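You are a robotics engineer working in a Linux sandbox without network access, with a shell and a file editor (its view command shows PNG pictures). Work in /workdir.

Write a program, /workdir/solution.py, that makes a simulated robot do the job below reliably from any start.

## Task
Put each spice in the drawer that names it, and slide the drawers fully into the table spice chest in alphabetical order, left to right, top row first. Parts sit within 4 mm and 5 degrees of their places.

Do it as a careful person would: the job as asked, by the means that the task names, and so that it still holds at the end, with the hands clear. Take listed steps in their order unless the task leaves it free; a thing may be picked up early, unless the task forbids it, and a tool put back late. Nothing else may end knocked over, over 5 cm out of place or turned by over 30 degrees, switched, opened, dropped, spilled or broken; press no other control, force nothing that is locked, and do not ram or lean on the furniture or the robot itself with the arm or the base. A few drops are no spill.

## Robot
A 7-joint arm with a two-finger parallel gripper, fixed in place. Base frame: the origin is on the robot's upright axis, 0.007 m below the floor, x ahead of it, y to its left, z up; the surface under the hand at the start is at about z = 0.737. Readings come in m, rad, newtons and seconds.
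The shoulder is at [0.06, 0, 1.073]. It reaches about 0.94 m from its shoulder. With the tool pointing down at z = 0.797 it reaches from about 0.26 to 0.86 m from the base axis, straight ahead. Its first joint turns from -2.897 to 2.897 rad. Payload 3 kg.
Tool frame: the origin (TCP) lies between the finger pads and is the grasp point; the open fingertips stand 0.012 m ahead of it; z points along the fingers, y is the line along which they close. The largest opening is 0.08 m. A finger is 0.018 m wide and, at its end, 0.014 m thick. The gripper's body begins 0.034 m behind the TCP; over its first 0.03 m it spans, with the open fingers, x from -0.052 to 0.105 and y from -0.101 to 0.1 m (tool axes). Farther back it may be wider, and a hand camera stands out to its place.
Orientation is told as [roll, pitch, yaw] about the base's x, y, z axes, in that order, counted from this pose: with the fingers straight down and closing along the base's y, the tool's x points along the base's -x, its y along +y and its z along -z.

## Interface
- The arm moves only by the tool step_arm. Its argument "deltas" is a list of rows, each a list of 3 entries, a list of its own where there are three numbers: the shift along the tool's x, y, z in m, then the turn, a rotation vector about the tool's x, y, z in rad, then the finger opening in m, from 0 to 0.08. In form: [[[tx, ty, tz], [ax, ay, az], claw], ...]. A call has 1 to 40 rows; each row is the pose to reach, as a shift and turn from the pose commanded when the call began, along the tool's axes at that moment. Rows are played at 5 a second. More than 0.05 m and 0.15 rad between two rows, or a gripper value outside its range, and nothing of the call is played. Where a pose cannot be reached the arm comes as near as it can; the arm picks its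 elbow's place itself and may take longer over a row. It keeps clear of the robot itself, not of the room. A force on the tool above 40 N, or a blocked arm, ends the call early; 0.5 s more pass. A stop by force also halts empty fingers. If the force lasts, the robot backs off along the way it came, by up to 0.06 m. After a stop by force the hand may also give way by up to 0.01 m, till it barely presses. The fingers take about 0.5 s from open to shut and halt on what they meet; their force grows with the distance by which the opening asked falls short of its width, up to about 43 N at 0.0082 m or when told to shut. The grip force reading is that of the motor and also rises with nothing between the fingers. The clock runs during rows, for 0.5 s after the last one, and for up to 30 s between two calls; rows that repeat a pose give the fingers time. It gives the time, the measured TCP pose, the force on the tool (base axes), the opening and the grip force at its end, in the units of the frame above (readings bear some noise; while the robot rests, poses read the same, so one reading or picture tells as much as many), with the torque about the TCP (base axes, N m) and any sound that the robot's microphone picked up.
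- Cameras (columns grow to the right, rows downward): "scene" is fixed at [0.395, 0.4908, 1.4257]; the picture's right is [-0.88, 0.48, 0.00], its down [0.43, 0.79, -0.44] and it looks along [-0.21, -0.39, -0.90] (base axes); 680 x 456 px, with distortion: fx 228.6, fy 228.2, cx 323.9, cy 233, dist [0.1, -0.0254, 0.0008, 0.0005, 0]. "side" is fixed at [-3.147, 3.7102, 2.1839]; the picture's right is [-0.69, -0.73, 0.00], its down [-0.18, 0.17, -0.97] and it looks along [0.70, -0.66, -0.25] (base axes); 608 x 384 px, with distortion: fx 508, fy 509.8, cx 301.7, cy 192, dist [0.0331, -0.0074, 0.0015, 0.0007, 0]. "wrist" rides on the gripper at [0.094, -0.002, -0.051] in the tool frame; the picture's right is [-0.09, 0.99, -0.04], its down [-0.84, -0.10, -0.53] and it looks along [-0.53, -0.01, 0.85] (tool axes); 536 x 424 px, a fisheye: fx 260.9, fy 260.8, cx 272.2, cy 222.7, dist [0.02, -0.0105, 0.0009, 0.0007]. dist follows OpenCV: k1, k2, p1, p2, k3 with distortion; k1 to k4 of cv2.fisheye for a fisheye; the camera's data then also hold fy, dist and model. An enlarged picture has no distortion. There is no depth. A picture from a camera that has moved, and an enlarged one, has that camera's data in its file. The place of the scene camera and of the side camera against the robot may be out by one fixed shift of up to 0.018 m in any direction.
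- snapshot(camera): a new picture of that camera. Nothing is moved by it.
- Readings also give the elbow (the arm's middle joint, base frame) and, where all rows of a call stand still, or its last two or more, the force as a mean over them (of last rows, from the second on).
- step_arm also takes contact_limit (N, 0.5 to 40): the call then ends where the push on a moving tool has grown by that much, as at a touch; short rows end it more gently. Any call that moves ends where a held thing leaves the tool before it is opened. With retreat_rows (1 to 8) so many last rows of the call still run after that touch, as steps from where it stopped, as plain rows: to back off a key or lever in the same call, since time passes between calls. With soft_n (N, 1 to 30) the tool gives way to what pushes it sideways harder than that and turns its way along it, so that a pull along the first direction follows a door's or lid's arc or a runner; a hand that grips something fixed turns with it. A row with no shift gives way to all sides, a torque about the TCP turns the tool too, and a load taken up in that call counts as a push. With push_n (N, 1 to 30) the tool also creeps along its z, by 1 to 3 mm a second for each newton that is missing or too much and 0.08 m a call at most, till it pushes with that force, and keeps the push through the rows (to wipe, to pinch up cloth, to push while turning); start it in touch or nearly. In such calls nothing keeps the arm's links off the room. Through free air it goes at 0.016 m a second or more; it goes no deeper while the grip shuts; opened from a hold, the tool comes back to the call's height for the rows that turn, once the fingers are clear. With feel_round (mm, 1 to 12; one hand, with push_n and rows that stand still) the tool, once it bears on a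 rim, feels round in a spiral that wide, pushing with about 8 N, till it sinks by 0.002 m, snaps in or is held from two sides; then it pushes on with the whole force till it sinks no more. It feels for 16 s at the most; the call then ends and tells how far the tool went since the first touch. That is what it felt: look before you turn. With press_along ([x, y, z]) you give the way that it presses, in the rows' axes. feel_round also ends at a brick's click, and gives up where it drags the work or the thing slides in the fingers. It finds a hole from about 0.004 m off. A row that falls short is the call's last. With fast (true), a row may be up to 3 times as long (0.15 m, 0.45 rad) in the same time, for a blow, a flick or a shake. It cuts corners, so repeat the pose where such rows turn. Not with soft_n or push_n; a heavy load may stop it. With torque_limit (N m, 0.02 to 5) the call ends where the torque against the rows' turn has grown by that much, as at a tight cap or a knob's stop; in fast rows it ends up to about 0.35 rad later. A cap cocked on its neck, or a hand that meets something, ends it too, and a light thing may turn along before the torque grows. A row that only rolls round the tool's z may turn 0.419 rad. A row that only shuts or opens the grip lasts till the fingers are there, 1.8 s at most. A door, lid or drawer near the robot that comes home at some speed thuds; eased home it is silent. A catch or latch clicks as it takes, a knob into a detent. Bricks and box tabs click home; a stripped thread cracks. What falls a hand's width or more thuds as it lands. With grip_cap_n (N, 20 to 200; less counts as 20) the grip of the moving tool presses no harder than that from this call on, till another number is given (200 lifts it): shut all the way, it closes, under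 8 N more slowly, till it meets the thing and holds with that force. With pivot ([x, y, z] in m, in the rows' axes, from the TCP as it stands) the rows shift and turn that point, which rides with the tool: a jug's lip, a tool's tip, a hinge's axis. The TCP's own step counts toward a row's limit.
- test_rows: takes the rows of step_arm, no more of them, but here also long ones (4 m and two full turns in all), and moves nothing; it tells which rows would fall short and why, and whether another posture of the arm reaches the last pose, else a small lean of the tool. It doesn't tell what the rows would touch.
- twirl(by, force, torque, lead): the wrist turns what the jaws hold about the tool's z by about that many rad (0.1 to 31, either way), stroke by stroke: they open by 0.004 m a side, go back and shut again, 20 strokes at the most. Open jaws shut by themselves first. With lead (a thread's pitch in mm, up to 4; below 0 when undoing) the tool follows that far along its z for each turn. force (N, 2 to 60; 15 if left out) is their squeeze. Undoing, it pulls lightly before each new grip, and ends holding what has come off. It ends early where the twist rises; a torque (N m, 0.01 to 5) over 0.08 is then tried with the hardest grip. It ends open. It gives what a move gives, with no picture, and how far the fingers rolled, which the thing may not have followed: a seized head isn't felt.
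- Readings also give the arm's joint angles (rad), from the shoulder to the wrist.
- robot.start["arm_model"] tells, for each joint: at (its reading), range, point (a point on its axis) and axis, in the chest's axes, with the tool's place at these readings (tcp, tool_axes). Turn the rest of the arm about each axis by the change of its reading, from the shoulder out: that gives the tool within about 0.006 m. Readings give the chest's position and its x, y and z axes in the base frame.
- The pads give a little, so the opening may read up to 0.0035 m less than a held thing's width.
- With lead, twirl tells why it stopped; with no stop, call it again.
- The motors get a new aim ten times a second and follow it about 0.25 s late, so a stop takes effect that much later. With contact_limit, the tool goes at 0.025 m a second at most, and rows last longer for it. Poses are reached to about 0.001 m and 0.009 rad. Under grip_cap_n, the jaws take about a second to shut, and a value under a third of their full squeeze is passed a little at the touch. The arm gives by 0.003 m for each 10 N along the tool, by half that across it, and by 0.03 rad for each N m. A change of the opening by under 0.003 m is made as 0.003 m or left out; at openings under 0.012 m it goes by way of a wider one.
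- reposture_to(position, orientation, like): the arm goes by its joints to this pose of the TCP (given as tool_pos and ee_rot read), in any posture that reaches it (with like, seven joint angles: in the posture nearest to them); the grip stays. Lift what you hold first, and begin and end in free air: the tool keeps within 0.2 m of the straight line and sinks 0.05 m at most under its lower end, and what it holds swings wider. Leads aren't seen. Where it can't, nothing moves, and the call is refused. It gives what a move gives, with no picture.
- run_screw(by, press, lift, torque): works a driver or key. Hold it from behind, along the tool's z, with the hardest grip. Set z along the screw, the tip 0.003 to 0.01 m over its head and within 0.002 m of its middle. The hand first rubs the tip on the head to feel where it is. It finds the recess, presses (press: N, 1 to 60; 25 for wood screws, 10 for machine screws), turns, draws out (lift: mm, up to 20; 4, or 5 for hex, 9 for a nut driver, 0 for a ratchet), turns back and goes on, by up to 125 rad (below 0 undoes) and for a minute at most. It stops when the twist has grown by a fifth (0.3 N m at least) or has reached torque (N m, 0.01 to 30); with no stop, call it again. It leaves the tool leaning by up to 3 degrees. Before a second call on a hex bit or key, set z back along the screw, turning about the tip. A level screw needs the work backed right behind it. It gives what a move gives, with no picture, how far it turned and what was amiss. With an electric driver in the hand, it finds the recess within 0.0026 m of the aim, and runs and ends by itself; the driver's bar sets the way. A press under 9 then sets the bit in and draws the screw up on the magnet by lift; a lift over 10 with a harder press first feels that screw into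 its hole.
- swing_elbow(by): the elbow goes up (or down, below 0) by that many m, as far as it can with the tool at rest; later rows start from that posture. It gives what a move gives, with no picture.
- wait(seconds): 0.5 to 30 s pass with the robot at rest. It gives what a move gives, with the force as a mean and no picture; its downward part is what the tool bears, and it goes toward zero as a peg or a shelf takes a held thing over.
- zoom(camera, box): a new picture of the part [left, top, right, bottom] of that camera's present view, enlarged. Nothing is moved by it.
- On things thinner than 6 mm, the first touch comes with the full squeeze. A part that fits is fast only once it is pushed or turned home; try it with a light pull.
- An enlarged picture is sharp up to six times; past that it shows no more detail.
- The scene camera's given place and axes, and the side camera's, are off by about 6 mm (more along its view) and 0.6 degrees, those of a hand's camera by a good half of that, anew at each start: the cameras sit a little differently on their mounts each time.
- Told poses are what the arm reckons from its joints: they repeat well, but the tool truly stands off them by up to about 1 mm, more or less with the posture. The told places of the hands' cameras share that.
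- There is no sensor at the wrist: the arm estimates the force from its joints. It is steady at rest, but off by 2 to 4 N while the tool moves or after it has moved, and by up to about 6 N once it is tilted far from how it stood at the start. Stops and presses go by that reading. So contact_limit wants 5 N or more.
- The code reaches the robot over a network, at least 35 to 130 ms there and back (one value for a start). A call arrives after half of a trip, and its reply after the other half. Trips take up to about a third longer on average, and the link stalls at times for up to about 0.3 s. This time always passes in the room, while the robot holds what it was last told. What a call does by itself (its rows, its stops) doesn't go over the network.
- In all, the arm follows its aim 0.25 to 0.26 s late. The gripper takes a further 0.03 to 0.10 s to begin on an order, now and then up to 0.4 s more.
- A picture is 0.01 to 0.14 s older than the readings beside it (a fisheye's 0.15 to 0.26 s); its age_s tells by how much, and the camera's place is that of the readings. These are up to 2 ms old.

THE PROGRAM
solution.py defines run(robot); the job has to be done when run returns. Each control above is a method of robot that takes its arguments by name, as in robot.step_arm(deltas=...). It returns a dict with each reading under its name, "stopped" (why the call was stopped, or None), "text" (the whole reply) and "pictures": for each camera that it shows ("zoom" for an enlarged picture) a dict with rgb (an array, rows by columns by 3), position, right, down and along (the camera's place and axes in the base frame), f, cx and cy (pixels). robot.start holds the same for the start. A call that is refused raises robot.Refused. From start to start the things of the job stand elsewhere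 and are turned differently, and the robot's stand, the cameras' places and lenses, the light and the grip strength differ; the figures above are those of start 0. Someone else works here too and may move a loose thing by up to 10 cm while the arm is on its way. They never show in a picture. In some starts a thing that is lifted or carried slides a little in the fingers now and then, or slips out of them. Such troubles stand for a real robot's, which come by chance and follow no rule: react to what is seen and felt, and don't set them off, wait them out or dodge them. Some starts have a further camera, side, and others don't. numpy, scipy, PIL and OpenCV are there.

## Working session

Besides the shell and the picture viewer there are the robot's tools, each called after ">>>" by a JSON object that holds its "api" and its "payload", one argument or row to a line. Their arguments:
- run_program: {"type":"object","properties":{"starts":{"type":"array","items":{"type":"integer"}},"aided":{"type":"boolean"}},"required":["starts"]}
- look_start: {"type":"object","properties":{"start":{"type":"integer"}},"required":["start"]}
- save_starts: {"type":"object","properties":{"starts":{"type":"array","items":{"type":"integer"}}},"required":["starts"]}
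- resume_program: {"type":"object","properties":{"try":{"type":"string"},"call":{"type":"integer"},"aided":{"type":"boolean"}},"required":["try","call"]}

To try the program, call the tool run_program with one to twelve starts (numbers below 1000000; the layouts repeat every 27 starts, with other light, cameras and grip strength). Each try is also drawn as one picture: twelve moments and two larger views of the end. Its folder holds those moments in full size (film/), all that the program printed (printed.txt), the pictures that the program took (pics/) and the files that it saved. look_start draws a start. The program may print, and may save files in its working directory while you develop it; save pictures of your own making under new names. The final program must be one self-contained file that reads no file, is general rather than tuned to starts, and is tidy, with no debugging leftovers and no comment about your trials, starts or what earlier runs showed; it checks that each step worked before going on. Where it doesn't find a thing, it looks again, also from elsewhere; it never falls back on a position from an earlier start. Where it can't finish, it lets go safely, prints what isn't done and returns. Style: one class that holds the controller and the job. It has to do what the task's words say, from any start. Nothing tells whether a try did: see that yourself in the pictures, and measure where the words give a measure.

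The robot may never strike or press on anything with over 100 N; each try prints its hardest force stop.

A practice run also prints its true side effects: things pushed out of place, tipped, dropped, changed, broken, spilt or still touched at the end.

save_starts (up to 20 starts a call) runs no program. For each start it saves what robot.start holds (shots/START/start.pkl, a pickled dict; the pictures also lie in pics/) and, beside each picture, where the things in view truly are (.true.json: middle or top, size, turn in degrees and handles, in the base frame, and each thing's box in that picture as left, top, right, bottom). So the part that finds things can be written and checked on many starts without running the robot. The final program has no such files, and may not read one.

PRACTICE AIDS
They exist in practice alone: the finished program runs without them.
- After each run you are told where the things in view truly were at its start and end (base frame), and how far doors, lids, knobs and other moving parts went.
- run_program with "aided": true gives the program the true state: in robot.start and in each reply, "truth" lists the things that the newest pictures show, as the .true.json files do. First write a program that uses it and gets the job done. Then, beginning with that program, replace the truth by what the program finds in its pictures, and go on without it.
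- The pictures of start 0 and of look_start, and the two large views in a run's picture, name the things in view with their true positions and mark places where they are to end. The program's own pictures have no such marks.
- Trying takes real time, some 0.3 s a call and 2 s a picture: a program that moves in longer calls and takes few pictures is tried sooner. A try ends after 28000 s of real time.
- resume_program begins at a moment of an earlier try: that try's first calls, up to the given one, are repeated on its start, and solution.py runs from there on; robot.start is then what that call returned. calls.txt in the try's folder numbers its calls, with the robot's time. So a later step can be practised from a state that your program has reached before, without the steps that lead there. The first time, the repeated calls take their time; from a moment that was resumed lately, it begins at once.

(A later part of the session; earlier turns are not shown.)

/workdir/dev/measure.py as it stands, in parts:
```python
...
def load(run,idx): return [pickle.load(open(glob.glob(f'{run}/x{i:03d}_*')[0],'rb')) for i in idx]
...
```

```bash
cd /workdir && cat src/d_table.py dev/collect.py dev/dl.py dev/mont.py dev/build.sh
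```

```text
    def flatten(self, view, plane, half, pitch):
        """A view as it falls on a frame's xy plane (x along the columns), and where that is valid."""
        xs, ys = (np.arange(-round(h / pitch), round(h / pitch) + 1) * pitch for h in np.broadcast_to(half, 2))
        points = np.stack([*np.meshgrid(xs, ys), np.zeros((len(ys), len(xs)))], axis=-1)
        seen = place(np.linalg.inv(self.camera(view)) @ plane, points)
        spots = self.pixels(view, seen).astype(np.float32)
        shrink = pitch * view.focal[0] / np.linalg.norm(seen[len(ys) // 2, len(xs) // 2])
        rgb = view.rgb.astype(np.float32)
        if shrink > 1.3:
            rgb = cv2.GaussianBlur(rgb, (0, 0), 0.35 * shrink)
        image = cv2.remap(rgb, spots, None, cv2.INTER_LINEAR, borderMode=cv2.BORDER_REPLICATE)
        valid = cv2.remap(view.free, spots, None, cv2.INTER_NEAREST) > 0
        return image, valid & (unit(seen)[..., 2] > 0.5)

    # The table.

    def find_table(self, views):
        """Fit the table's outline. Its frame has x away from the robot."""
        pitch, half = 0.008, 1.2
        middle = np.array([self.shoulder[0] + 0.5, 0.0, self.table])
        tensor = 0.0
        for view in views:
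            image, valid = self.flatten(view, frame(middle), half, pitch)
            tensor += edge_tensor(image, 0.02) * ndimage.binary_erosion(valid, iterations=3)[..., None]
        tensor /= np.maximum(tensor[..., :1] + tensor[..., 2:], 1.0) ** 0.5
        size = len(tensor)
        depth, width = np.round(TABLE_HALF / pitch).astype(int)
        best = -np.inf
        for yaw in np.radians(np.arange(-80, 80, 1.0)):
            c, s = np.cos(yaw), np.sin(yaw)
            crosswise = tensor @ np.float32([c * c - s * s, 4 * c * s, s * s - c * c])
            turn = cv2.getRotationMatrix2D((size // 2, size // 2), np.degrees(yaw), 1)
            crosswise = cv2.GaussianBlur(cv2.warpAffine(crosswise, turn, (size, size)), (0, 0), 1.5)
            long_side = cv2.blur(crosswise, (1, 2 * width + 1))
            short_side = -cv2.blur(crosswise, (2 * depth + 1, 1))
            score = sum(np.roll(long_side, side * depth, 1) + np.roll(short_side, side * width, 0) for side in (-1, 1))
            offsets = (np.arange(size) - size // 2) * pitch
            robot = place(about(2, -yaw), self.shoulder - middle)
            score[:, abs(offsets - TABLE_HALF[0] - robot[0] - 0.2) > 0.15] = -np.inf
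            score[abs(offsets - robot[1]) > TABLE_HALF[1]] = -np.inf
            row, column = np.unravel_index(score.argmax(), score.shape)
            if score[row, column] > best:
                best = score[row, column]
                self.table_pose = frame(middle) @ about(2, yaw) @ frame((offsets[column], offsets[row], 0))
        return best

    def outline_table(self):
        """Find the table from the first pictures, then again with views from over its middle to both ends."""
        views = [self.lens, self.as_view(self.robot.start["pictures"]["scene"], on_hand=False)]
        self.find_table(views)
        for yaw in (-1.2, 1.2):
            if self.travel(self.table_pose @ frame((-0.18, 0, 0.32)) @ about(2, yaw) @ FINGERS_DOWN):
                views.append(self.snapshot())
        self.find_table(views)
        return views

    def survey(self, shift=0.0):
        """Pictures of the whole table from above."""
        spots = [(-0.2, y) for y in np.linspace(0.42, -0.42, 4)] + [(0.1, y) for y in np.linspace(-0.42, 0.42, 5)]
        views = []
        for x, y in spots:
            target = place(self.table_pose, (x + shift, y * (1 - 4 * abs(shift)), 0))
            if self.go_above(target, 0.31):
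                views.append(self.snapshot())
        return views

    def go_above(self, target, height):
        """Bring the camera as nearly over a target as the arm and the room allow."""
        inward = -heading(self.bearing(target))
        to_middle = unit((self.table_pose[:3, 3] - target) * (1, 1, 0))
        eye = target + height * UP + inward * max(self.radius(target) - 0.82, 0)
        return any(self.go_look(target, eye + shift) for shift in (0, 0.05 * inward, 0.06 * to_middle, 0.13 * to_middle))


import pickle
class Dev(SpiceChestJob):
    def __init__(s,robot):
        s.log=[]; s.truth={}; s.views=[]
        super().__init__(robot); s.tr(robot.start)
    def tr(s,r):
        for x in r.get('truth') or []:
            s.truth[x['name']]=x
            h=np.array(x['size'])/2/s.scale; b=np.array([-h,h])
            s.things[x['name']]=SimpleNamespace(pose=frame(x['centre'])@about(2,np.radians(x['yaw'])),bounds=b,boxes=b[None],kind='x')
    def note(s,r):
        super().note(r); s.log.append((s.tool,r['joint angles'],r['elbow']))
        if r['stopped'] or 'short' in r['text']: print('NOTE',r['stopped'],r['joint angles'])
    def keep(s,f,*a):
        rb=s.robot
        class W:
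            def zoom(_,**k): r=rb.zoom(**k); s.tr(r); return r
            def snapshot(_,**k): r=rb.snapshot(**k); s.tr(r); return r
        s.robot=W(); v=f(*a); s.robot=rb
        d=dict(vars(v)); d['rgb']=cv2.imencode('.png',v.rgb)[1]; d['free']=cv2.imencode('.png',v.free)[1]; s.views.append(dict(tag=s.tag,view=d,tool=s.tool,truth=dict(s.truth),opening=s.opening)); return v
    def snapshot(s): return s.keep(super().snapshot)
    def pic(s,tag,*a): s.tag=tag; s.keep(s.close_up,*a)
def run(robot):
    j=Dev(robot); rng=np.random.default_rng(int(abs(j.tool[0,3])*1e4))
    j.tag='table'; j.outline_table(); j.tag='survey'; n=len(j.survey())
    if n<9: print('survey',n)
    if 'table spice chest' not in j.truth:
        for x in (0,.1,-.08):
            j.go_above(place(j.table_pose,(x,0,0)),.4); j.tag='extra'; j.snapshot()
    c=j.truth.get('table spice chest')
    if c:
        C=np.array(c['centre']); inw=np.radians(c['yaw'])+np.pi/2; b=j.bearing(C)
        for az,el,dist,yaw in ((inw,1.45,.27,b+2.9),(inw,1.2,.27,b+1.45),(inw,1.45,.27,b),(inw,1.2,.27,b-1.4),(inw-.6,.6,.26,inw-.6),(inw,.4,.23,inw),(inw+.6,.6,.26,inw+.6)):
            if j.go_look(C,C+dist*(UP*np.sin(el)-heading(az)*np.cos(el)),yaw): j.pic('chest',C,.13)
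            else: print('no chest view',az-inw,el)
    else: print('no chest')
    for n in sorted([n for n in j.truth if 'board' not in n and 'chest' not in n],key=lambda n:j.bearing(np.array(j.truth[n]['centre']))):
        P=np.array(j.truth[n]['centre'])+rng.normal(0,.004,3)*(1,1,0); dr='drawer' in n
        eye=P+UP*.24-heading(j.bearing(P))*max(0,j.radius(P)-.84)
        if j.go_look(P,eye): j.pic('top:'+n,P,.075 if dr else .055)
        else: print('no top',n)
        t=j.truth[n]; P=np.array(t['centre']); yw,tl=grid(np.radians(t['yaw'])+np.array([.5,1.5,.3,.7,1.3,1.7,0,1])*np.pi,np.arange(-.75,.76,.25))
        G=frame(P)@about(2,yw)@about(1,tl)@FINGERS_DOWN@frame((0,0,-.065)); po=j.posture(G)
        room=np.minimum(j.clearance(place(G,np.vstack([j.hand_skin,j.outline_fingers(.08)]))).min(1),j.arm_clearance(po))
        cost=po.strain+4*abs(np.cos(yw-np.radians(t['yaw'])))+abs(tl)*(0.3 if dr else 1)+rng.random(len(tl))*.5+np.where(room<.012,np.inf,0); k=cost.argmin()
        if np.isfinite(cost[k]) and j.travel(G[k]): j.pic('hover:'+n,P,.07 if dr else .05)
        else: print('no hover',n)
    st={k:v for k,v in robot.start.items()}
    pickle.dump(dict(views=j.views,log=j.log,truth=j.truth,start=st),open('data.pkl','wb'))
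import sys,pickle,glob,time,os; sys.path.insert(0,'/workdir/dev')
from core import *; from mont import montage
np.set_printoptions(suppress=True,linewidth=200,precision=4)
FULL=dict(chilli='dried chilli',cinnamon='cinnamon bundle',garlic='small garlic bulb',ginger='ginger root',nutmeg='large nutmeg',turmeric='turmeric finger')
class Fake:
    def __init__(s,st): s.start=st
def runs(): return sorted(glob.glob('/workdir/data/*.pkl'),key=lambda f:int(os.path.basename(f)[:-4]))
def dec(d):
    v=SimpleNamespace(**d); v.rgb=cv2.imdecode(v.rgb,-1); v.free=cv2.imdecode(v.free,-1); return v
def load(f):
    d=pickle.load(open(f,'rb')); d['n']=os.path.basename(f)[:-4]
    for v in d['views']: v['view']=dec(v['view'])
    return d
def bgr(im): return np.ascontiguousarray(np.clip(im,0,255).astype(np.uint8)[...,::-1])
import sys,cv2,numpy as np
def montage(ims,cols,out,scale=1.0,labels=None):
    ims=[cv2.resize(i,None,fx=scale,fy=scale,interpolation=cv2.INTER_AREA if scale<1 else cv2.INTER_CUBIC) if scale!=1 else i.copy() for i in ims]
    ims=[i if i.ndim==3 else np.dstack([i]*3) for i in ims]
    h=max(i.shape[0] for i in ims);w=max(i.shape[1] for i in ims)
    rows=(len(ims)+cols-1)//cols
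    M=np.zeros((rows*h,cols*w,3),np.uint8)
    for k,i in enumerate(ims):
        i=np.ascontiguousarray(i)
        if labels is not None: cv2.putText(i,str(labels[k]),(3,14),0,0.45,(0,0,255),1,cv2.LINE_AA)
        M[k//cols*h:k//cols*h+i.shape[0],k%cols*w:k%cols*w+i.shape[1]]=i
    cv2.imwrite(out,M)
if __name__=='__main__':
    out,cols,scale=sys.argv[1],int(sys.argv[2]),float(sys.argv[3])
    montage([cv2.imread(f) for f in sys.argv[4:]],cols,out,scale,[f[-28:] for f in sys.argv[4:]])
#!/bin/bash
cd /workdir; cat src/[a-y]_*.py > dev/core.py; if [ -n "$1" ]; then cat dev/core.py "$@" > solution.py; fi
```

```bash
cd /workdir && cat dev/measure.py dev/m2.py; python3 -c "
import json;d=json.load(open('shots/1/pics/000_scene.true.json')) if 0 else None
"; ls shots/1 shots/1/pics; ls runs | head -30
```

```text
import sys,glob,pickle; sys.path.insert(0,'/workdir/dev')
from base0 import *; from mont import montage
from scipy.optimize import least_squares
from scipy.ndimage import map_coordinates
def load(run,idx): return [pickle.load(open(glob.glob(f'{run}/x{i:03d}_*')[0],'rb')) for i in idx]
def cam(d,cal):
    c=dict(d['pic']); A=np.array([c['right'],c['down'],c['along']]).T
    c['position']=c['position']+A@cal[:3]; A=A@Rot.from_rotvec(cal[3:6]).as_matrix(); c['right'],c['down'],c['along']=A.T; c['f']=c['f']*(1+cal[6]); return c
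def rect(a0,a1,b0,b1,f): return [(f(a0,b0),f(a1,b0)),(f(a1,b0),f(a1,b1)),(f(a1,b1),f(a0,b1)),(f(a0,b1),f(a0,b0))]
def chest(D):
    g=type('o',(),D); E=[]
    for c in (-1,0,1):
        for z0,z1 in ((g.z0,g.z1),(g.z2,g.z3)):
            e=rect(c*g.pitch-g.sw,c*g.pitch+g.sw,z0,z1,lambda a,b:(a,g.face,b)); E+=e if z0==g.z0 else [e[0],e[1],e[3]]
    E+=rect(-g.lx,g.lx,g.ly0,g.ly1,lambda a,b:(a,b,g.H))
    E+=rect(-g.tx,g.tx,-g.ty,g.ty,lambda a,b:(a,b,g.H-.0006))[1:]
    E+=[((-g.tx,-g.ty,g.z3),(g.tx,-g.ty,g.z3))]
    for s in(-1,1): E+=[((s*g.bx,g.face,g.pz),(s*g.bx,g.face,g.z3)),((s*g.bx,g.back,g.pz),(s*g.bx,g.back,g.z3)),((s*g.bx,g.face,g.pz),(s*g.bx,g.back,g.pz))]
    E+=[((-g.bx,g.face,g.pz),(g.bx,g.face,g.pz))]
    E+=rect(-g.px,g.px,g.py0,g.py1,lambda a,b:(a,b,0.0005))
    B=[((-g.tx,-g.ty,g.z3),(g.tx,g.ty,g.H-.0006)),((-g.bx,g.face,0),(g.bx,g.back,g.z3)),((-g.px,g.py0,0),(g.px,g.py1,g.pz))]
    return np.array(E),np.array(B)
def drawer(D):
    g=type('o',(),D); E=[]
    E+=rect(-g.fw,g.fw,0,g.ft,lambda a,b:(a,b,g.fh))
    E+=rect(-g.fw,g.fw,0,g.fh,lambda a,b:(a,0,b))[:2]+rect(-g.fw,g.fw,0,g.fh,lambda a,b:(a,0,b))[3:]
    E+=rect(-g.l1,g.l1,g.l2,g.l3,lambda a,b:(a,0,b))
    E+=rect(-g.m1,g.m1,g.m2,g.m3,lambda a,b:(a,b,g.fl))
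    for s in (-1,1):
        E+=[((s*g.w,g.ft,g.h),(s*g.w,g.c,g.h)),((s*g.wi,g.ft,g.h),(s*g.wi,g.c,g.h)),((s*g.w,g.ft,0),(s*g.w,g.c,0)),((s*g.w,g.ft,0),(s*g.w,g.ft,g.h)),((s*g.wi,g.ft,g.fl),(s*g.wi,g.ft,g.h)),((s*g.w,g.c,g.h),(s*g.we,g.L,g.hb))]
    E+=[((-g.wi,g.L,g.hb),(g.wi,g.L,g.hb)),((-g.wi,g.Li,g.hb),(g.wi,g.Li,g.hb)),((-g.wi,g.L,g.zb),(g.wi,g.L,g.zb)),((-g.wi,g.ft,g.fl),(g.wi,g.ft,g.fl))]
    B=[((-g.fw,0,0),(g.fw,g.ft,g.fh)),((-g.w,0,0),(-g.wi,g.c,g.h)),((g.wi,0,0),(g.w,g.c,g.h)),((-g.we,g.Li,g.zb),(g.we,g.L,g.hb)),((-g.w,0,0),(g.w,g.c,g.fl)),((-.007,-.018,.006),(.007,0,.02))]
    return np.array(E),np.array(B)
def hidden(P,o,B,m=0.0004):
    d=o-P; lo=(B[:,None,0]+m-P)/d; hi=(B[:,None,1]-m-P)/d
    t0=np.minimum(lo,hi).max(2); t1=np.maximum(lo,hi).min(2); return ((t1>t0)&(t1>0)).any(0)
def pts(E,n=14):
    t=np.linspace(.1,.9,n)[None,:,None]; return (E[:,:1]*(1-t)+E[:,1:]*t).reshape(-1,3),np.repeat(E[:,1]-E[:,0],n,0)
def fit(ds,model,D,pose,cal,wins,calw,out):
    keys=list(D); x=np.r_[pose,cal,[D[k] for k in keys],np.zeros(3*len(ds))]; x0=x.copy(); nk=len(keys)
    def W(x):
        E,B=model(dict(zip(keys,x[11:]))); P,T=pts(E); R=rz(x[3]); return P,B,P@R.T+x[:3],T@R.T,R
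    def C(i,x):
        c=cam(ds[i],x[4:11]); c['position']=c['position']+x[11+nk+3*i:14+nk+3*i]; return c
    for w in wins:
        P,B,Q,T,R=W(x); obs=[]
        for i,d in enumerate(ds):
            c=C(i,x); im=np.sqrt(cv2.GaussianBlur(c['rgb'].astype(np.float32),(0,0),.8)+4)
            u=proj(c,Q); t=proj(c,Q+T*.01)-u; t/=np.linalg.norm(t,axis=1)[:,None]; n=t[:,::-1]*[1,-1]
            v=~hidden(P,R.T@(c['position']-x[:3]),B)&(u>8).all(1)&(u<526).all(1)
            s=np.arange(-w-1,w+1.01,.25); S=u[:,None]+n[:,None]*s[None,:,None]
            pr=sum(np.stack([map_coordinates(im[...,k],[S[...,1]+a*t[:,None,1],S[...,0]+a*t[:,None,0]],order=1,mode='nearest') for k in range(3)],-1) for a in(-3,-1.5,0,1.5,3))/5
            g=np.linalg.norm(pr[:,8:]-pr[:,:-8],axis=2); s=s[4:-4]; k=(g*np.exp(-.3*(s/w)**2)).argmax(1); v&=(k>0)&(k<len(s)-1)&(g.max(1)>.3)
            obs.append((v,(u+n*s[k][:,None])[v],n[v]))
        def res(x):
            Q=W(x)[2]; return np.concatenate([((proj(C(i,x),Q[v])-u)*n).sum(1) for i,(v,u,n) in enumerate(obs)])
        sg=np.r_[[1]*4,calw,[.005]*nk,[.0001]*(3*len(ds))]
        for it in range(5):
            r=res(x); J=np.stack([(res(x+1e-6*e)-r)/1e-6 for e in np.eye(len(x))],1); wt=1/(1+(r/max(.5,w/5))**2)
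            x=x-np.linalg.solve(J.T@(J*wt[:,None])+np.diag(1/sg**2),J.T@(wt*r)+(x-x0)/sg**2)
        print(w,len(r),np.median(abs(r)).round(2),x[:11].round(4))
    print({k:round(float(v)*1000,1) for k,v in zip(keys,x[11:])}); print((x[11+nk:].reshape(-1,3)*1000).round(1).tolist())
    ims=[]; Q=W(x)[2]
    for i,d in enumerate(ds):
        im=d['pic']['rgb'][...,::-1].copy()
        for u in proj(C(i,x),Q[obs[i][0]]): cv2.circle(im,tuple((u*16).astype(int).tolist()),16,(0,255,0),-1,cv2.LINE_AA,4)
        ims.append(im)
    montage(ims[:6],3,out); return x
if __name__=='__main__':
    D=dict(z0=.026,z1=.064,z2=.07,z3=.109,pitch=.056,sw=.0255,face=-.041,lx=.05,ly0=-.03,ly1=-.002,H=.119,tx=.0945,ty=.048,bx=.087,back=.042,pz=.016,px=.0945,py0=-.048,py1=.048)
    x=fit(load('runs/005_start1',range(10,20)),chest,D,[.72,.334,.734,np.radians(-135)],np.zeros(7),[14,12,10,8,6,4,3,2,2],[.003]*3+[.006]*3+[1e-5],'view/a.png')
    D=dict(fw=.0235,ft=.006,fh=.0335,l1=.021,l2=.022,l3=.032,m1=.019,m2=.055,m3=.067,fl=.003,w=.0232,wi=.02,c=.073,h=.032,we=.021,L=.078,Li=.075,hb=.03,zb=.001)
    fit(load('runs/005_start1',range(22,29)),drawer,D,[.5,.034+.03,x[2],np.pi],x[4:11],[14,12,10,8,6,4,3,3,2],[.003]*3+[.006]*3+[1e-5],'view/b.png')
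import re,sys
src=open('/workdir/dev/measure.py').read().split("if __name__")[0]
for nm,ex in (('gamma',"im=cv2.GaussianBlur(c['rgb'].astype(np.float32),(0,0),.6)/10"),('lin',"im=cv2.GaussianBlur((c['rgb'].astype(np.float32)/255)**2.2,(0,0),.6)*200")):
    exec(src.replace("im=np.sqrt(cv2.GaussianBlur(c['rgb'].astype(np.float32),(0,0),.8)+4)",ex).replace("        print(w,len(r)","    print(w,len(r)"))
    np.set_printoptions(suppress=True,linewidth=200); print(nm)
    D=dict(z0=.0316,z1=.0663,z2=.0735,z3=.1086,pitch=.055,sw=.0241,face=-.0425,lx=.056,ly0=-.025,ly1=.0036,H=.119,tx=.092,ty=.0455,bx=.0857,back=.043,pz=.0215,px=.095,py0=-.047,py1=.048)
    x=fit(load('runs/005_start1',range(10,22)),chest,D,[.7203,.3334,.735,-2.359],[.0017,-.001,.0043,-.0024,-.004,0,0],[5,4,3,2,2],[.003]*3+[.006]*3+[1e-5],'view/a.png')
    D=dict(fw=.0232,ft=.006,fh=.0333,l1=.021,l2=.0195,l3=.0315,m1=.019,m2=.054,m3=.066,fl=.0037,w=.0232,wi=.0195,c=.073,h=.0333,we=.021,L=.0788,Li=.075,hb=.0308,zb=.002)
    fit(load('runs/005_start1',range(22,29)),drawer,D,[.5,.0653,x[2],np.pi],x[4:11],[7,6,4,3,3,2],[.003]*3+[.006]*3+[1e-5],'view/b.png')
shots/1:
pics
start.pkl

shots/1/pics:
000_scene.json
000_scene.png
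000_scene.true.json
000_side.json
000_side.png
000_side.true.json
000_wrist.json
000_wrist.png
000_wrist.true.json
002_start1
004_start1
005_start1
006_start1
008_start0
008_start1
008_start10
008_start11
008_start2
008_start3
008_start4
008_start5
008_start6
008_start7
008_start8
008_start9
```

>>> {"api": "run_program", "payload": {
  "starts": [12,13,14,15,16,17,18,19,20,21,22,23],
  "aided": true
}}

```text
start 12: the program ran to its end; ended at 156 s after 87 calls; force stops 0; side effects: none; picture: runs/009_start12/film.png
truly, at the start (base frame, m): chilli spice drawer middle [0.525, 0.072, 0.745], turned 160.0 degrees; dried chilli middle [0.809, 0.299, 0.744], turned -79.0 degrees; cinnamon spice drawer middle [0.574, -0.372, 0.745], turned -92.0 degrees; cinnamon bundle middle [0.746, -0.39, 0.737], turned -21.0 degrees; garlic spice drawer middle [0.687, 0.299, 0.745], turned -70.0 degrees; small garlic bulb middle [0.829, -0.123, 0.742], turned -173.0 degrees; ginger spice drawer middle [0.505, -0.054, 0.745], turned -88.0 degrees; ginger root middle [0.602, 0.125, 0.735], turned -57.0 degrees; nutmeg spice drawer middle [0.473, -0.227, 0.745], turned -106.0 degrees; large nutmeg middle [0.833, 0.397, 0.737], turned -153.0 degrees; turmeric spice drawer middle [0.457, 0.402, 0.745], turned -50.0 degrees; turmeric finger middle [0.625, 0.057, 0.735], turned 125.0 degrees
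truly, at the end (base frame, m): chilli spice drawer middle [0.525, 0.072, 0.745], turned 160.0 degrees; dried chilli middle [0.809, 0.299, 0.744], turned -79.0 degrees; cinnamon spice drawer middle [0.574, -0.372, 0.745], turned -92.0 degrees; cinnamon bundle middle [0.746, -0.39, 0.737], turned -21.0 degrees; garlic spice drawer middle [0.687, 0.299, 0.745], turned -70.0 degrees; small garlic bulb middle [0.829, -0.123, 0.742], turned -173.0 degrees; ginger spice drawer middle [0.505, -0.054, 0.745], turned -88.0 degrees; ginger root middle [0.602, 0.125, 0.735], turned -57.0 degrees; nutmeg spice drawer middle [0.473, -0.227, 0.745], turned -106.0 degrees; large nutmeg middle [0.833, 0.397, 0.737], turned -153.0 degrees; turmeric spice drawer middle [0.457, 0.402, 0.745], turned -50.0 degrees; turmeric finger middle [0.625, 0.057, 0.735], turned 125.0 degrees; oak spice board middle [0.805, 0.328, 0.732], turned -61.0 degrees

start 13: the program ran to its end; ended at 161 s after 89 calls; force stops 0; side effects: none; picture: runs/009_start13/film.png
truly, at the start (base frame, m): chilli spice drawer middle [0.508, -0.276, 0.745], turned -23.0 degrees; dried chilli middle [0.764, 0.382, 0.746], turned 131.0 degrees; cinnamon spice drawer middle [0.553, 0.539, 0.745], turned -110.0 degrees; cinnamon bundle middle [0.797, 0.021, 0.736], turned 67.0 degrees; garlic spice drawer middle [0.564, 0.025, 0.745], turned -162.0 degrees; small garlic bulb middle [0.648, -0.29, 0.741], turned -128.0 degrees; ginger spice drawer middle [0.484, 0.135, 0.745], turned -124.0 degrees; ginger root middle [0.597, 0.319, 0.736], turned -58.0 degrees; nutmeg spice drawer middle [0.558, 0.451, 0.745], turned -139.0 degrees; large nutmeg middle [0.49, 0.209, 0.737], turned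 -66.0 degrees; turmeric spice drawer middle [0.458, -0.051, 0.745], turned -48.0 degrees; turmeric finger middle [0.612, 0.094, 0.735], turned 167.0 degrees
truly, at the end (base frame, m): chilli spice drawer middle [0.508, -0.276, 0.745], turned -23.0 degrees; dried chilli middle [0.764, 0.382, 0.746], turned 131.0 degrees; cinnamon spice drawer middle [0.553, 0.539, 0.745], turned -110.0 degrees; cinnamon bundle middle [0.797, 0.021, 0.736], turned 67.0 degrees; garlic spice drawer middle [0.564, 0.025, 0.745], turned -162.0 degrees; small garlic bulb middle [0.648, -0.29, 0.741], turned -128.0 degrees; ginger spice drawer middle [0.484, 0.135, 0.745], turned -124.0 degrees; ginger root middle [0.597, 0.319, 0.736], turned -58.0 degrees; nutmeg spice drawer middle [0.558, 0.451, 0.745], turned -139.0 degrees; large nutmeg middle [0.49, 0.209, 0.737], turned -66.0 degrees; turmeric spice drawer middle [0.458, -0.051, 0.745], turned -48.0 degrees; turmeric finger middle [0.612, 0.094, 0.735], turned 167.0 degrees; oak spice board middle [0.76, 0.388, 0.734], turned -117.0 degrees; table spice chest middle [0.697, 0.151, 0.787], turned -45.0 degrees

start 14: the program ran to its end; ended at 151 s after 87 calls; force stops 0; side effects: none; picture: runs/009_start14/film.png
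truly, at the start (base frame, m): chilli spice drawer middle [0.488, -0.154, 0.751], turned -95.0 degrees; dried chilli middle [0.738, 0.333, 0.75], turned -174.0 degrees; cinnamon spice drawer middle [0.571, -0.063, 0.751], turned -150.0 degrees; cinnamon bundle middle [0.516, -0.253, 0.743], turned 147.0 degrees; garlic spice drawer middle [0.74, 0.531, 0.751], turned -99.0 degrees; small garlic bulb middle [0.46, 0.047, 0.746], turned -132.0 degrees; ginger spice drawer middle [0.704, -0.35, 0.751], turned 157.0 degrees; ginger root middle [0.744, 0.257, 0.751], turned 58.0 degrees; nutmeg spice drawer middle [0.582, 0.256, 0.751], turned 83.0 degrees; large nutmeg middle [0.553, 0.178, 0.743], turned -13.0 degrees; turmeric spice drawer middle [0.4, 0.311, 0.751], turned -56.0 degrees; turmeric finger middle [0.777, -0.169, 0.741], turned -104.0 degrees
truly, at the end (base frame, m): chilli spice drawer middle [0.488, -0.154, 0.751], turned -95.0 degrees; dried chilli middle [0.738, 0.333, 0.75], turned -174.0 degrees; cinnamon spice drawer middle [0.571, -0.063, 0.751], turned -150.0 degrees; cinnamon bundle middle [0.516, -0.253, 0.743], turned 147.0 degrees; garlic spice drawer middle [0.74, 0.531, 0.751], turned -99.0 degrees; small garlic bulb middle [0.46, 0.047, 0.746], turned -132.0 degrees; ginger spice drawer middle [0.704, -0.35, 0.751], turned 157.0 degrees; ginger root middle [0.744, 0.257, 0.751], turned 58.0 degrees; nutmeg spice drawer middle [0.582, 0.256, 0.751], turned 83.0 degrees; large nutmeg middle [0.553, 0.178, 0.743], turned -13.0 degrees; turmeric spice drawer middle [0.4, 0.311, 0.751], turned -56.0 degrees; turmeric finger middle [0.777, -0.169, 0.741], turned -104.0 degrees; oak spice board middle [0.725, 0.342, 0.739], turned -61.0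 degrees; table spice chest middle [0.697, 0.092, 0.793], turned -127.0 degrees

start 15: the program ran to its end; ended at 138 s after 82 calls; force stops 0; side effects: none; picture: runs/009_start15/film.png
truly, at the start (base frame, m): chilli spice drawer middle [0.422, 0.326, 0.74], turned 129.0 degrees; dried chilli middle [0.803, 0.284, 0.739], turned 165.0 degrees; cinnamon spice drawer middle [0.508, -0.095, 0.74], turned 174.0 degrees; cinnamon bundle middle [0.895, -0.166, 0.742], turned 119.0 degrees; garlic spice drawer middle [0.573, -0.266, 0.74], turned -77.0 degrees; small garlic bulb middle [0.896, -0.094, 0.736], turned 46.0 degrees; ginger spice drawer middle [0.406, -0.283, 0.74], turned -87.0 degrees; ginger root middle [0.572, 0.143, 0.73], turned 21.0 degrees; nutmeg spice drawer middle [0.638, 0.118, 0.74], turned -23.0 degrees; large nutmeg middle [0.517, 0.037, 0.732], turned -6.0 degrees; turmeric spice drawer middle [0.633, 0.248, 0.74], turned -35.0 degrees; turmeric finger middle [0.586, -0.057, 0.73], turned -93.0 degrees; table spice chest middle [0.738, 0.004, 0.785], turned -123.0 degrees
truly, at the end (base frame, m): chilli spice drawer middle [0.422, 0.326, 0.74], turned 129.0 degrees; dried chilli middle [0.803, 0.284, 0.739], turned 165.0 degrees; cinnamon spice drawer middle [0.508, -0.095, 0.74], turned 174.0 degrees; garlic spice drawer middle [0.573, -0.266, 0.74], turned -77.0 degrees; ginger spice drawer middle [0.406, -0.283, 0.74], turned -87.0 degrees; ginger root middle [0.572, 0.143, 0.73], turned 21.0 degrees; nutmeg spice drawer middle [0.638, 0.118, 0.74], turned -23.0 degrees; large nutmeg middle [0.517, 0.037, 0.732], turned -6.0 degrees; turmeric spice drawer middle [0.633, 0.248, 0.74], turned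 -35.0 degrees; turmeric finger middle [0.586, -0.057, 0.73], turned -93.0 degrees; oak spice board middle [0.804, 0.265, 0.728], turned -74.0 degrees
no hover nutmeg spice drawer

start 16: the program ran to its end; ended at 143 s after 85 calls; force stops 0; side effects: none; picture: runs/009_start16/film.png
truly, at the start (base frame, m): chilli spice drawer middle [0.546, 0.534, 0.744], turned -152.0 degrees; dried chilli middle [0.733, 0.37, 0.744], turned -90.0 degrees; cinnamon spice drawer middle [0.517, 0.287, 0.744], turned 162.0 degrees; cinnamon bundle middle [0.792, -0.158, 0.746], turned 49.0 degrees; garlic spice drawer middle [0.619, 0.397, 0.744], turned 26.0 degrees; small garlic bulb middle [0.543, 0.206, 0.74], turned -94.0 degrees; ginger spice drawer middle [0.492, -0.16, 0.744], turned -78.0 degrees; ginger root middle [0.821, 0.351, 0.734], turned -43.0 degrees; nutmeg spice drawer middle [0.618, -0.099, 0.744], turned -34.0 degrees; large nutmeg middle [0.645, 0.553, 0.736], turned -158.0 degrees; turmeric spice drawer middle [0.46, 0.089, 0.744], turned -143.0 degrees; turmeric finger middle [0.711, -0.289, 0.734], turned 131.0 degrees; table spice chest middle [0.725, 0.119, 0.788], turned -140.0 degrees
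truly, at the end (base frame, m): chilli spice drawer middle [0.546, 0.534, 0.744], turned -152.0 degrees; cinnamon spice drawer middle [0.517, 0.287, 0.744], turned 162.0 degrees; cinnamon bundle middle [0.792, -0.158, 0.746], turned 49.0 degrees; garlic spice drawer middle [0.619, 0.397, 0.744], turned 26.0 degrees; small garlic bulb middle [0.543, 0.206, 0.74], turned -94.0 degrees; ginger spice drawer middle [0.492, -0.16, 0.744], turned -78.0 degrees; nutmeg spice drawer middle [0.618, -0.099, 0.744], turned -34.0 degrees; large nutmeg middle [0.645, 0.553, 0.736], turned -158.0 degrees; turmeric spice drawer middle [0.46, 0.089, 0.744], turned -143.0 degrees; turmeric finger middle [0.711, -0.289, 0.734], turned 131.0 degrees; oak spice board middle [0.718, 0.389, 0.732], turned -91.0 degrees

start 17: the program ran to its end; ended at 147 s after 85 calls; force stops 0; side effects: none; picture: runs/009_start17/film.png
truly, at the start (base frame, m): chilli spice drawer middle [0.544, 0.126, 0.738], turned 134.0 degrees; dried chilli middle [0.757, 0.288, 0.738], turned 63.0 degrees; cinnamon spice drawer middle [0.458, -0.206, 0.738], turned -50.0 degrees; cinnamon bundle middle [0.851, -0.217, 0.74], turned -31.0 degrees; garlic spice drawer middle [0.497, 0.267, 0.738], turned -105.0 degrees; small garlic bulb middle [0.748, -0.161, 0.734], turned 156.0 degrees; ginger spice drawer middle [0.491, -0.387, 0.738], turned -110.0 degrees; ginger root middle [0.657, 0.212, 0.729], turned 126.0 degrees; nutmeg spice drawer middle [0.661, -0.208, 0.738], turned 30.0 degrees; large nutmeg middle [0.828, 0.195, 0.73], turned -132.0 degrees; turmeric spice drawer middle [0.492, 0.445, 0.738], turned 58.0 degrees; turmeric finger middle [0.516, -0.012, 0.728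], turned -60.0 degrees
truly, at the end (base frame, m): chilli spice drawer middle [0.544, 0.126, 0.738], turned 134.0 degrees; cinnamon spice drawer middle [0.458, -0.206, 0.738], turned -50.0 degrees; garlic spice drawer middle [0.497, 0.267, 0.738], turned -105.0 degrees; small garlic bulb middle [0.748, -0.161, 0.734], turned 156.0 degrees; ginger spice drawer middle [0.491, -0.387, 0.738], turned -110.0 degrees; nutmeg spice drawer middle [0.661, -0.208, 0.738], turned 30.0 degrees; turmeric spice drawer middle [0.492, 0.445, 0.738], turned 58.0 degrees; turmeric finger middle [0.516, -0.012, 0.728], turned -60.0 degrees; oak spice board middle [0.75, 0.301, 0.726], turned -91.0 degrees

start 18: the program ran to its end; ended at 163 s after 88 calls; force stops 0; side effects: none; picture: runs/009_start18/film.png
truly, at the start (base frame, m): chilli spice drawer middle [0.613, -0.202, 0.755], turned -83.0 degrees; dried chilli middle [0.744, 0.468, 0.754], turned 123.0 degrees; cinnamon spice drawer middle [0.605, -0.111, 0.755], turned -77.0 degrees; cinnamon bundle middle [0.633, 0.071, 0.747], turned -35.0 degrees; garlic spice drawer middle [0.487, 0.364, 0.755], turned 85.0 degrees; small garlic bulb middle [0.842, 0.041, 0.748], turned -137.0 degrees; ginger spice drawer middle [0.485, 0.109, 0.755], turned -153.0 degrees; ginger root middle [0.542, 0.612, 0.745], turned -141.0 degrees; nutmeg spice drawer middle [0.536, 0.528, 0.755], turned 88.0 degrees; large nutmeg middle [0.649, 0.596, 0.747], turned 99.0 degrees; turmeric spice drawer middle [0.531, 0.28, 0.755], turned 148.0 degrees; turmeric finger middle [0.622, 0.161, 0.745], turned 141.0 degrees
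truly, at the end (base frame, m): chilli spice drawer middle [0.613, -0.202, 0.755], turned -83.0 degrees; dried chilli middle [0.744, 0.468, 0.754], turned 123.0 degrees; cinnamon spice drawer middle [0.605, -0.111, 0.755], turned -77.0 degrees; cinnamon bundle middle [0.633, 0.071, 0.747], turned -35.0 degrees; garlic spice drawer middle [0.487, 0.364, 0.755], turned 85.0 degrees; small garlic bulb middle [0.842, 0.041, 0.748], turned -137.0 degrees; ginger spice drawer middle [0.485, 0.109, 0.755], turned -153.0 degrees; ginger root middle [0.542, 0.612, 0.745], turned -141.0 degrees; nutmeg spice drawer middle [0.536, 0.528, 0.755], turned 88.0 degrees; large nutmeg middle [0.649, 0.596, 0.747], turned 99.0 degrees; turmeric spice drawer middle [0.531, 0.28, 0.755], turned 148.0 degrees; turmeric finger middle [0.622, 0.161, 0.745], turned 141.0 degrees; oak spice board middle [0.755, 0.453, 0.742], turned -110.0 degrees

start 19: the program ran to its end; ended at 160 s after 87 calls; force stops 0; side effects: none; picture: runs/009_start19/film.png
truly, at the start (base frame, m): chilli spice drawer middle [0.602, -0.116, 0.739], turned -112.0 degrees; dried chilli middle [0.712, 0.317, 0.738], turned 142.0 degrees; cinnamon spice drawer middle [0.564, -0.256, 0.739], turned 27.0 degrees; cinnamon bundle middle [0.821, -0.134, 0.731], turned -163.0 degrees; garlic spice drawer middle [0.565, 0.378, 0.739], turned 88.0 degrees; small garlic bulb middle [0.58, -0.015, 0.734], turned -169.0 degrees; ginger spice drawer middle [0.592, 0.135, 0.739], turned 101.0 degrees; ginger root middle [0.823, 0.181, 0.729], turned -49.0 degrees; nutmeg spice drawer middle [0.66, -0.44, 0.739], turned -87.0 degrees; large nutmeg middle [0.645, 0.026, 0.731], turned 42.0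 degrees; turmeric spice drawer middle [0.462, 0.2, 0.739], turned -91.0 degrees; turmeric finger middle [0.744, -0.354, 0.729], turned -80.0 degrees
truly, at the end (base frame, m): chilli spice drawer middle [0.602, -0.116, 0.739], turned -112.0 degrees; dried chilli middle [0.712, 0.317, 0.738], turned 142.0 degrees; cinnamon spice drawer middle [0.564, -0.256, 0.739], turned 27.0 degrees; garlic spice drawer middle [0.565, 0.378, 0.739], turned 88.0 degrees; small garlic bulb middle [0.58, -0.015, 0.734], turned -169.0 degrees; ginger spice drawer middle [0.592, 0.135, 0.739], turned 101.0 degrees; nutmeg spice drawer middle [0.66, -0.44, 0.739], turned -87.0 degrees; large nutmeg middle [0.645, 0.026, 0.731], turned 42.0 degrees; turmeric spice drawer middle [0.462, 0.2, 0.739], turned -91.0 degrees; oak spice board middle [0.721, 0.333, 0.726], turned -97.0 degrees; table spice chest middle [0.74, 0.034, 0.783], turned -72.0 degrees

start 20: the program ran to its end; ended at 148 s after 85 calls; force stops 0; side effects: none; picture: runs/009_start20/film.png
truly, at the start (base frame, m): chilli spice drawer middle [0.59, -0.331, 0.747], turned -104.0 degrees; dried chilli middle [0.774, 0.325, 0.748], turned -167.0 degrees; cinnamon spice drawer middle [0.595, -0.221, 0.747], turned 84.0 degrees; cinnamon bundle middle [0.798, -0.19, 0.745], turned 69.0 degrees; garlic spice drawer middle [0.46, 0.494, 0.747], turned 127.0 degrees; small garlic bulb middle [0.712, -0.35, 0.743], turned -34.0 degrees; ginger spice drawer middle [0.507, 0.3, 0.747], turned 20.0 degrees; ginger root middle [0.845, 0.387, 0.738], turned 45.0 degrees; nutmeg spice drawer middle [0.617, 0.139, 0.747], turned 178.0 degrees; large nutmeg middle [0.823, 0.205, 0.74], turned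 105.0 degrees; turmeric spice drawer middle [0.512, -0.02, 0.747], turned 159.0 degrees; turmeric finger middle [0.573, -0.413, 0.738], turned 122.0 degrees; beech spice board middle [0.73, -0.204, 0.736], turned -66.0 degrees; table spice chest middle [0.731, 0.04, 0.791], turned -89.0 degrees
truly, at the end (base frame, m): dried chilli middle [0.774, 0.325, 0.748], turned -167.0 degrees; cinnamon spice drawer middle [0.595, -0.221, 0.747], turned 84.0 degrees; cinnamon bundle middle [0.798, -0.19, 0.745], turned 69.0 degrees; garlic spice drawer middle [0.46, 0.494, 0.747], turned 127.0 degrees; small garlic bulb middle [0.712, -0.35, 0.743], turned -34.0 degrees; ginger spice drawer middle [0.443, 0.236, 0.747], turned 24.0 degrees; ginger root middle [0.845, 0.387, 0.738], turned 45.0 degrees; nutmeg spice drawer middle [0.617, 0.139, 0.747], turned 178.0 degrees; large nutmeg middle [0.823, 0.205, 0.74], turned 105.0 degrees; turmeric spice drawer middle [0.512, -0.02, 0.747], turned 159.0 degrees; oak spice board middle [0.77, 0.345, 0.736], turned -90.0 degrees

start 21: the program ran to its end; ended at 150 s after 86 calls; force stops 0; side effects: none; picture: runs/009_start21/film.png
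truly, at the start (base frame, m): chilli spice drawer middle [0.405, 0.274, 0.747], turned 66.0 degrees; dried chilli middle [0.769, 0.317, 0.748], turned -137.0 degrees; cinnamon spice drawer middle [0.49, 0.089, 0.747], turned 99.0 degrees; cinnamon bundle middle [0.613, -0.28, 0.74], turned 95.0 degrees; garlic spice drawer middle [0.495, -0.167, 0.747], turned -23.0 degrees; small garlic bulb middle [0.498, -0.317, 0.743], turned 146.0 degrees; ginger spice drawer middle [0.678, -0.388, 0.747], turned -87.0 degrees; ginger root middle [0.826, 0.422, 0.738], turned 104.0 degrees; nutmeg spice drawer middle [0.513, 0.544, 0.747], turned 1.0 degrees; large nutmeg middle [0.644, 0.508, 0.74], turned -56.0 degrees; turmeric spice drawer middle [0.614, 0.211, 0.747], turned 106.0 degrees; turmeric finger middle [0.804, -0.215, 0.738], turned -7.0 degrees; table spice chest middle [0.695, 0.075, 0.79], turned -137.0 degrees
truly, at the end (base frame, m): chilli spice drawer middle [0.346, 0.205, 0.747], turned 62.0 degrees; dried chilli middle [0.769, 0.317, 0.748], turned -137.0 degrees; cinnamon spice drawer middle [0.49, 0.089, 0.747], turned 99.0 degrees; garlic spice drawer middle [0.495, -0.167, 0.747], turned -23.0 degrees; small garlic bulb middle [0.498, -0.317, 0.743], turned 146.0 degrees; nutmeg spice drawer middle [0.513, 0.544, 0.747], turned 1.0 degrees; large nutmeg middle [0.644, 0.508, 0.74], turned -56.0 degrees; turmeric spice drawer middle [0.614, 0.211, 0.747], turned 106.0 degrees; oak spice board middle [0.774, 0.328, 0.736], turned -60.0 degrees

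start 22: the program ran to its end; ended at 137 s after 84 calls; force stops 0; side effects: none; picture: runs/009_start22/film.png
truly, at the start (base frame, m): chilli spice drawer middle [0.436, 0.321, 0.755], turned -172.0 degrees; dried chilli middle [0.765, 0.272, 0.755], turned -73.0 degrees; cinnamon spice drawer middle [0.598, 0.357, 0.755], turned 1.0 degrees; cinnamon bundle middle [0.815, -0.177, 0.747], turned 42.0 degrees; garlic spice drawer middle [0.594, -0.436, 0.755], turned 105.0 degrees; small garlic bulb middle [0.708, -0.327, 0.751], turned -75.0 degrees; ginger spice drawer middle [0.537, 0.031, 0.755], turned -132.0 degrees; ginger root middle [0.5, 0.13, 0.746], turned 73.0 degrees; nutmeg spice drawer middle [0.521, -0.177, 0.755], turned 81.0 degrees; large nutmeg middle [0.563, 0.474, 0.747], turned -1.0 degrees; turmeric spice drawer middle [0.525, 0.185, 0.755], turned 66.0 degrees; turmeric finger middle [0.627, -0.082, 0.745], turned 110.0 degrees; table spice chest middle [0.73, 0.029, 0.8], turned -43.0 degrees
truly, at the end (base frame, m): chilli spice drawer middle [0.436, 0.321, 0.755], turned -172.0 degrees; dried chilli middle [0.765, 0.272, 0.755], turned -73.0 degrees; cinnamon spice drawer middle [0.598, 0.357, 0.755], turned 1.0 degrees; cinnamon bundle middle [0.815, -0.177, 0.747], turned 42.0 degrees; garlic spice drawer middle [0.594, -0.436, 0.755], turned 105.0 degrees; small garlic bulb middle [0.708, -0.327, 0.751], turned -75.0 degrees; ginger spice drawer middle [0.537, 0.031, 0.755], turned -132.0 degrees; ginger root middle [0.5, 0.13, 0.746], turned 73.0 degrees; nutmeg spice drawer middle [0.521, -0.177, 0.755], turned 81.0 degrees; large nutmeg middle [0.563, 0.474, 0.747], turned -1.0 degrees;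 turmeric spice drawer middle [0.525, 0.185, 0.755], turned 66.0 degrees; turmeric finger middle [0.627, -0.082, 0.745], turned 110.0 degrees; oak spice board middle [0.773, 0.251, 0.743], turned -92.0 degrees

start 23: the program ran to its end; ended at 152 s after 85 calls; force stops 0; side effects: none; picture: runs/009_start23/film.png
truly, at the start (base frame, m): chilli spice drawer middle [0.57, 0.263, 0.75], turned 78.0 degrees; dried chilli middle [0.708, 0.208, 0.749], turned 140.0 degrees; cinnamon spice drawer middle [0.569, -0.304, 0.75], turned -122.0 degrees; cinnamon bundle middle [0.609, -0.085, 0.742], turned -173.0 degrees; garlic spice drawer middle [0.487, 0.126, 0.75], turned 147.0 degrees; small garlic bulb middle [0.474, -0.206, 0.746], turned -21.0 degrees; ginger spice drawer middle [0.653, -0.519, 0.75], turned -52.0 degrees; nutmeg spice drawer middle [0.612, 0.431, 0.75], turned -113.0 degrees; large nutmeg middle [0.555, -0.031, 0.742], turned 136.0 degrees; turmeric spice drawer middle [0.591, -0.196, 0.75], turned 96.0 degrees; turmeric finger middle [0.555, -0.115, 0.74], turned 52.0 degrees; table spice chest middle [0.71, -0.027, 0.796], turned -90.0 degrees
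truly, at the end (base frame, m): chilli spice drawer middle [0.57, 0.263, 0.75], turned 78.0 degrees; dried chilli middle [0.708, 0.208, 0.749], turned 140.0 degrees; cinnamon spice drawer middle [0.569, -0.304, 0.75], turned -122.0 degrees; cinnamon bundle middle [0.609, -0.085, 0.742], turned -173.0 degrees; garlic spice drawer middle [0.487, 0.126, 0.75], turned 147.0 degrees; small garlic bulb middle [0.474, -0.206, 0.746], turned -21.0 degrees; ginger spice drawer middle [0.653, -0.519, 0.75], turned -52.0 degrees; nutmeg spice drawer middle [0.612, 0.431, 0.75], turned -113.0 degrees; large nutmeg middle [0.555, -0.031, 0.742], turned 136.0 degrees; turmeric spice drawer middle [0.591, -0.196, 0.75], turned 96.0 degrees; turmeric finger middle [0.555, -0.115, 0.74], turned 52.0 degrees; oak spice board middle [0.723, 0.22, 0.738], turned -110.0 degrees
```

```bash
cd /workdir && for s in $(seq 12 23); do cp runs/009_start$s/data.pkl data/$s.pkl; done; df -h . | tail -1; du -sh runs; rm -rf runs/008_* runs/009_*/pics runs/009_*/data.pkl; du -sh runs
```

```text
/dev/vda        252G  2.7G   79G   4% /
868M	runs
118M	runs
```

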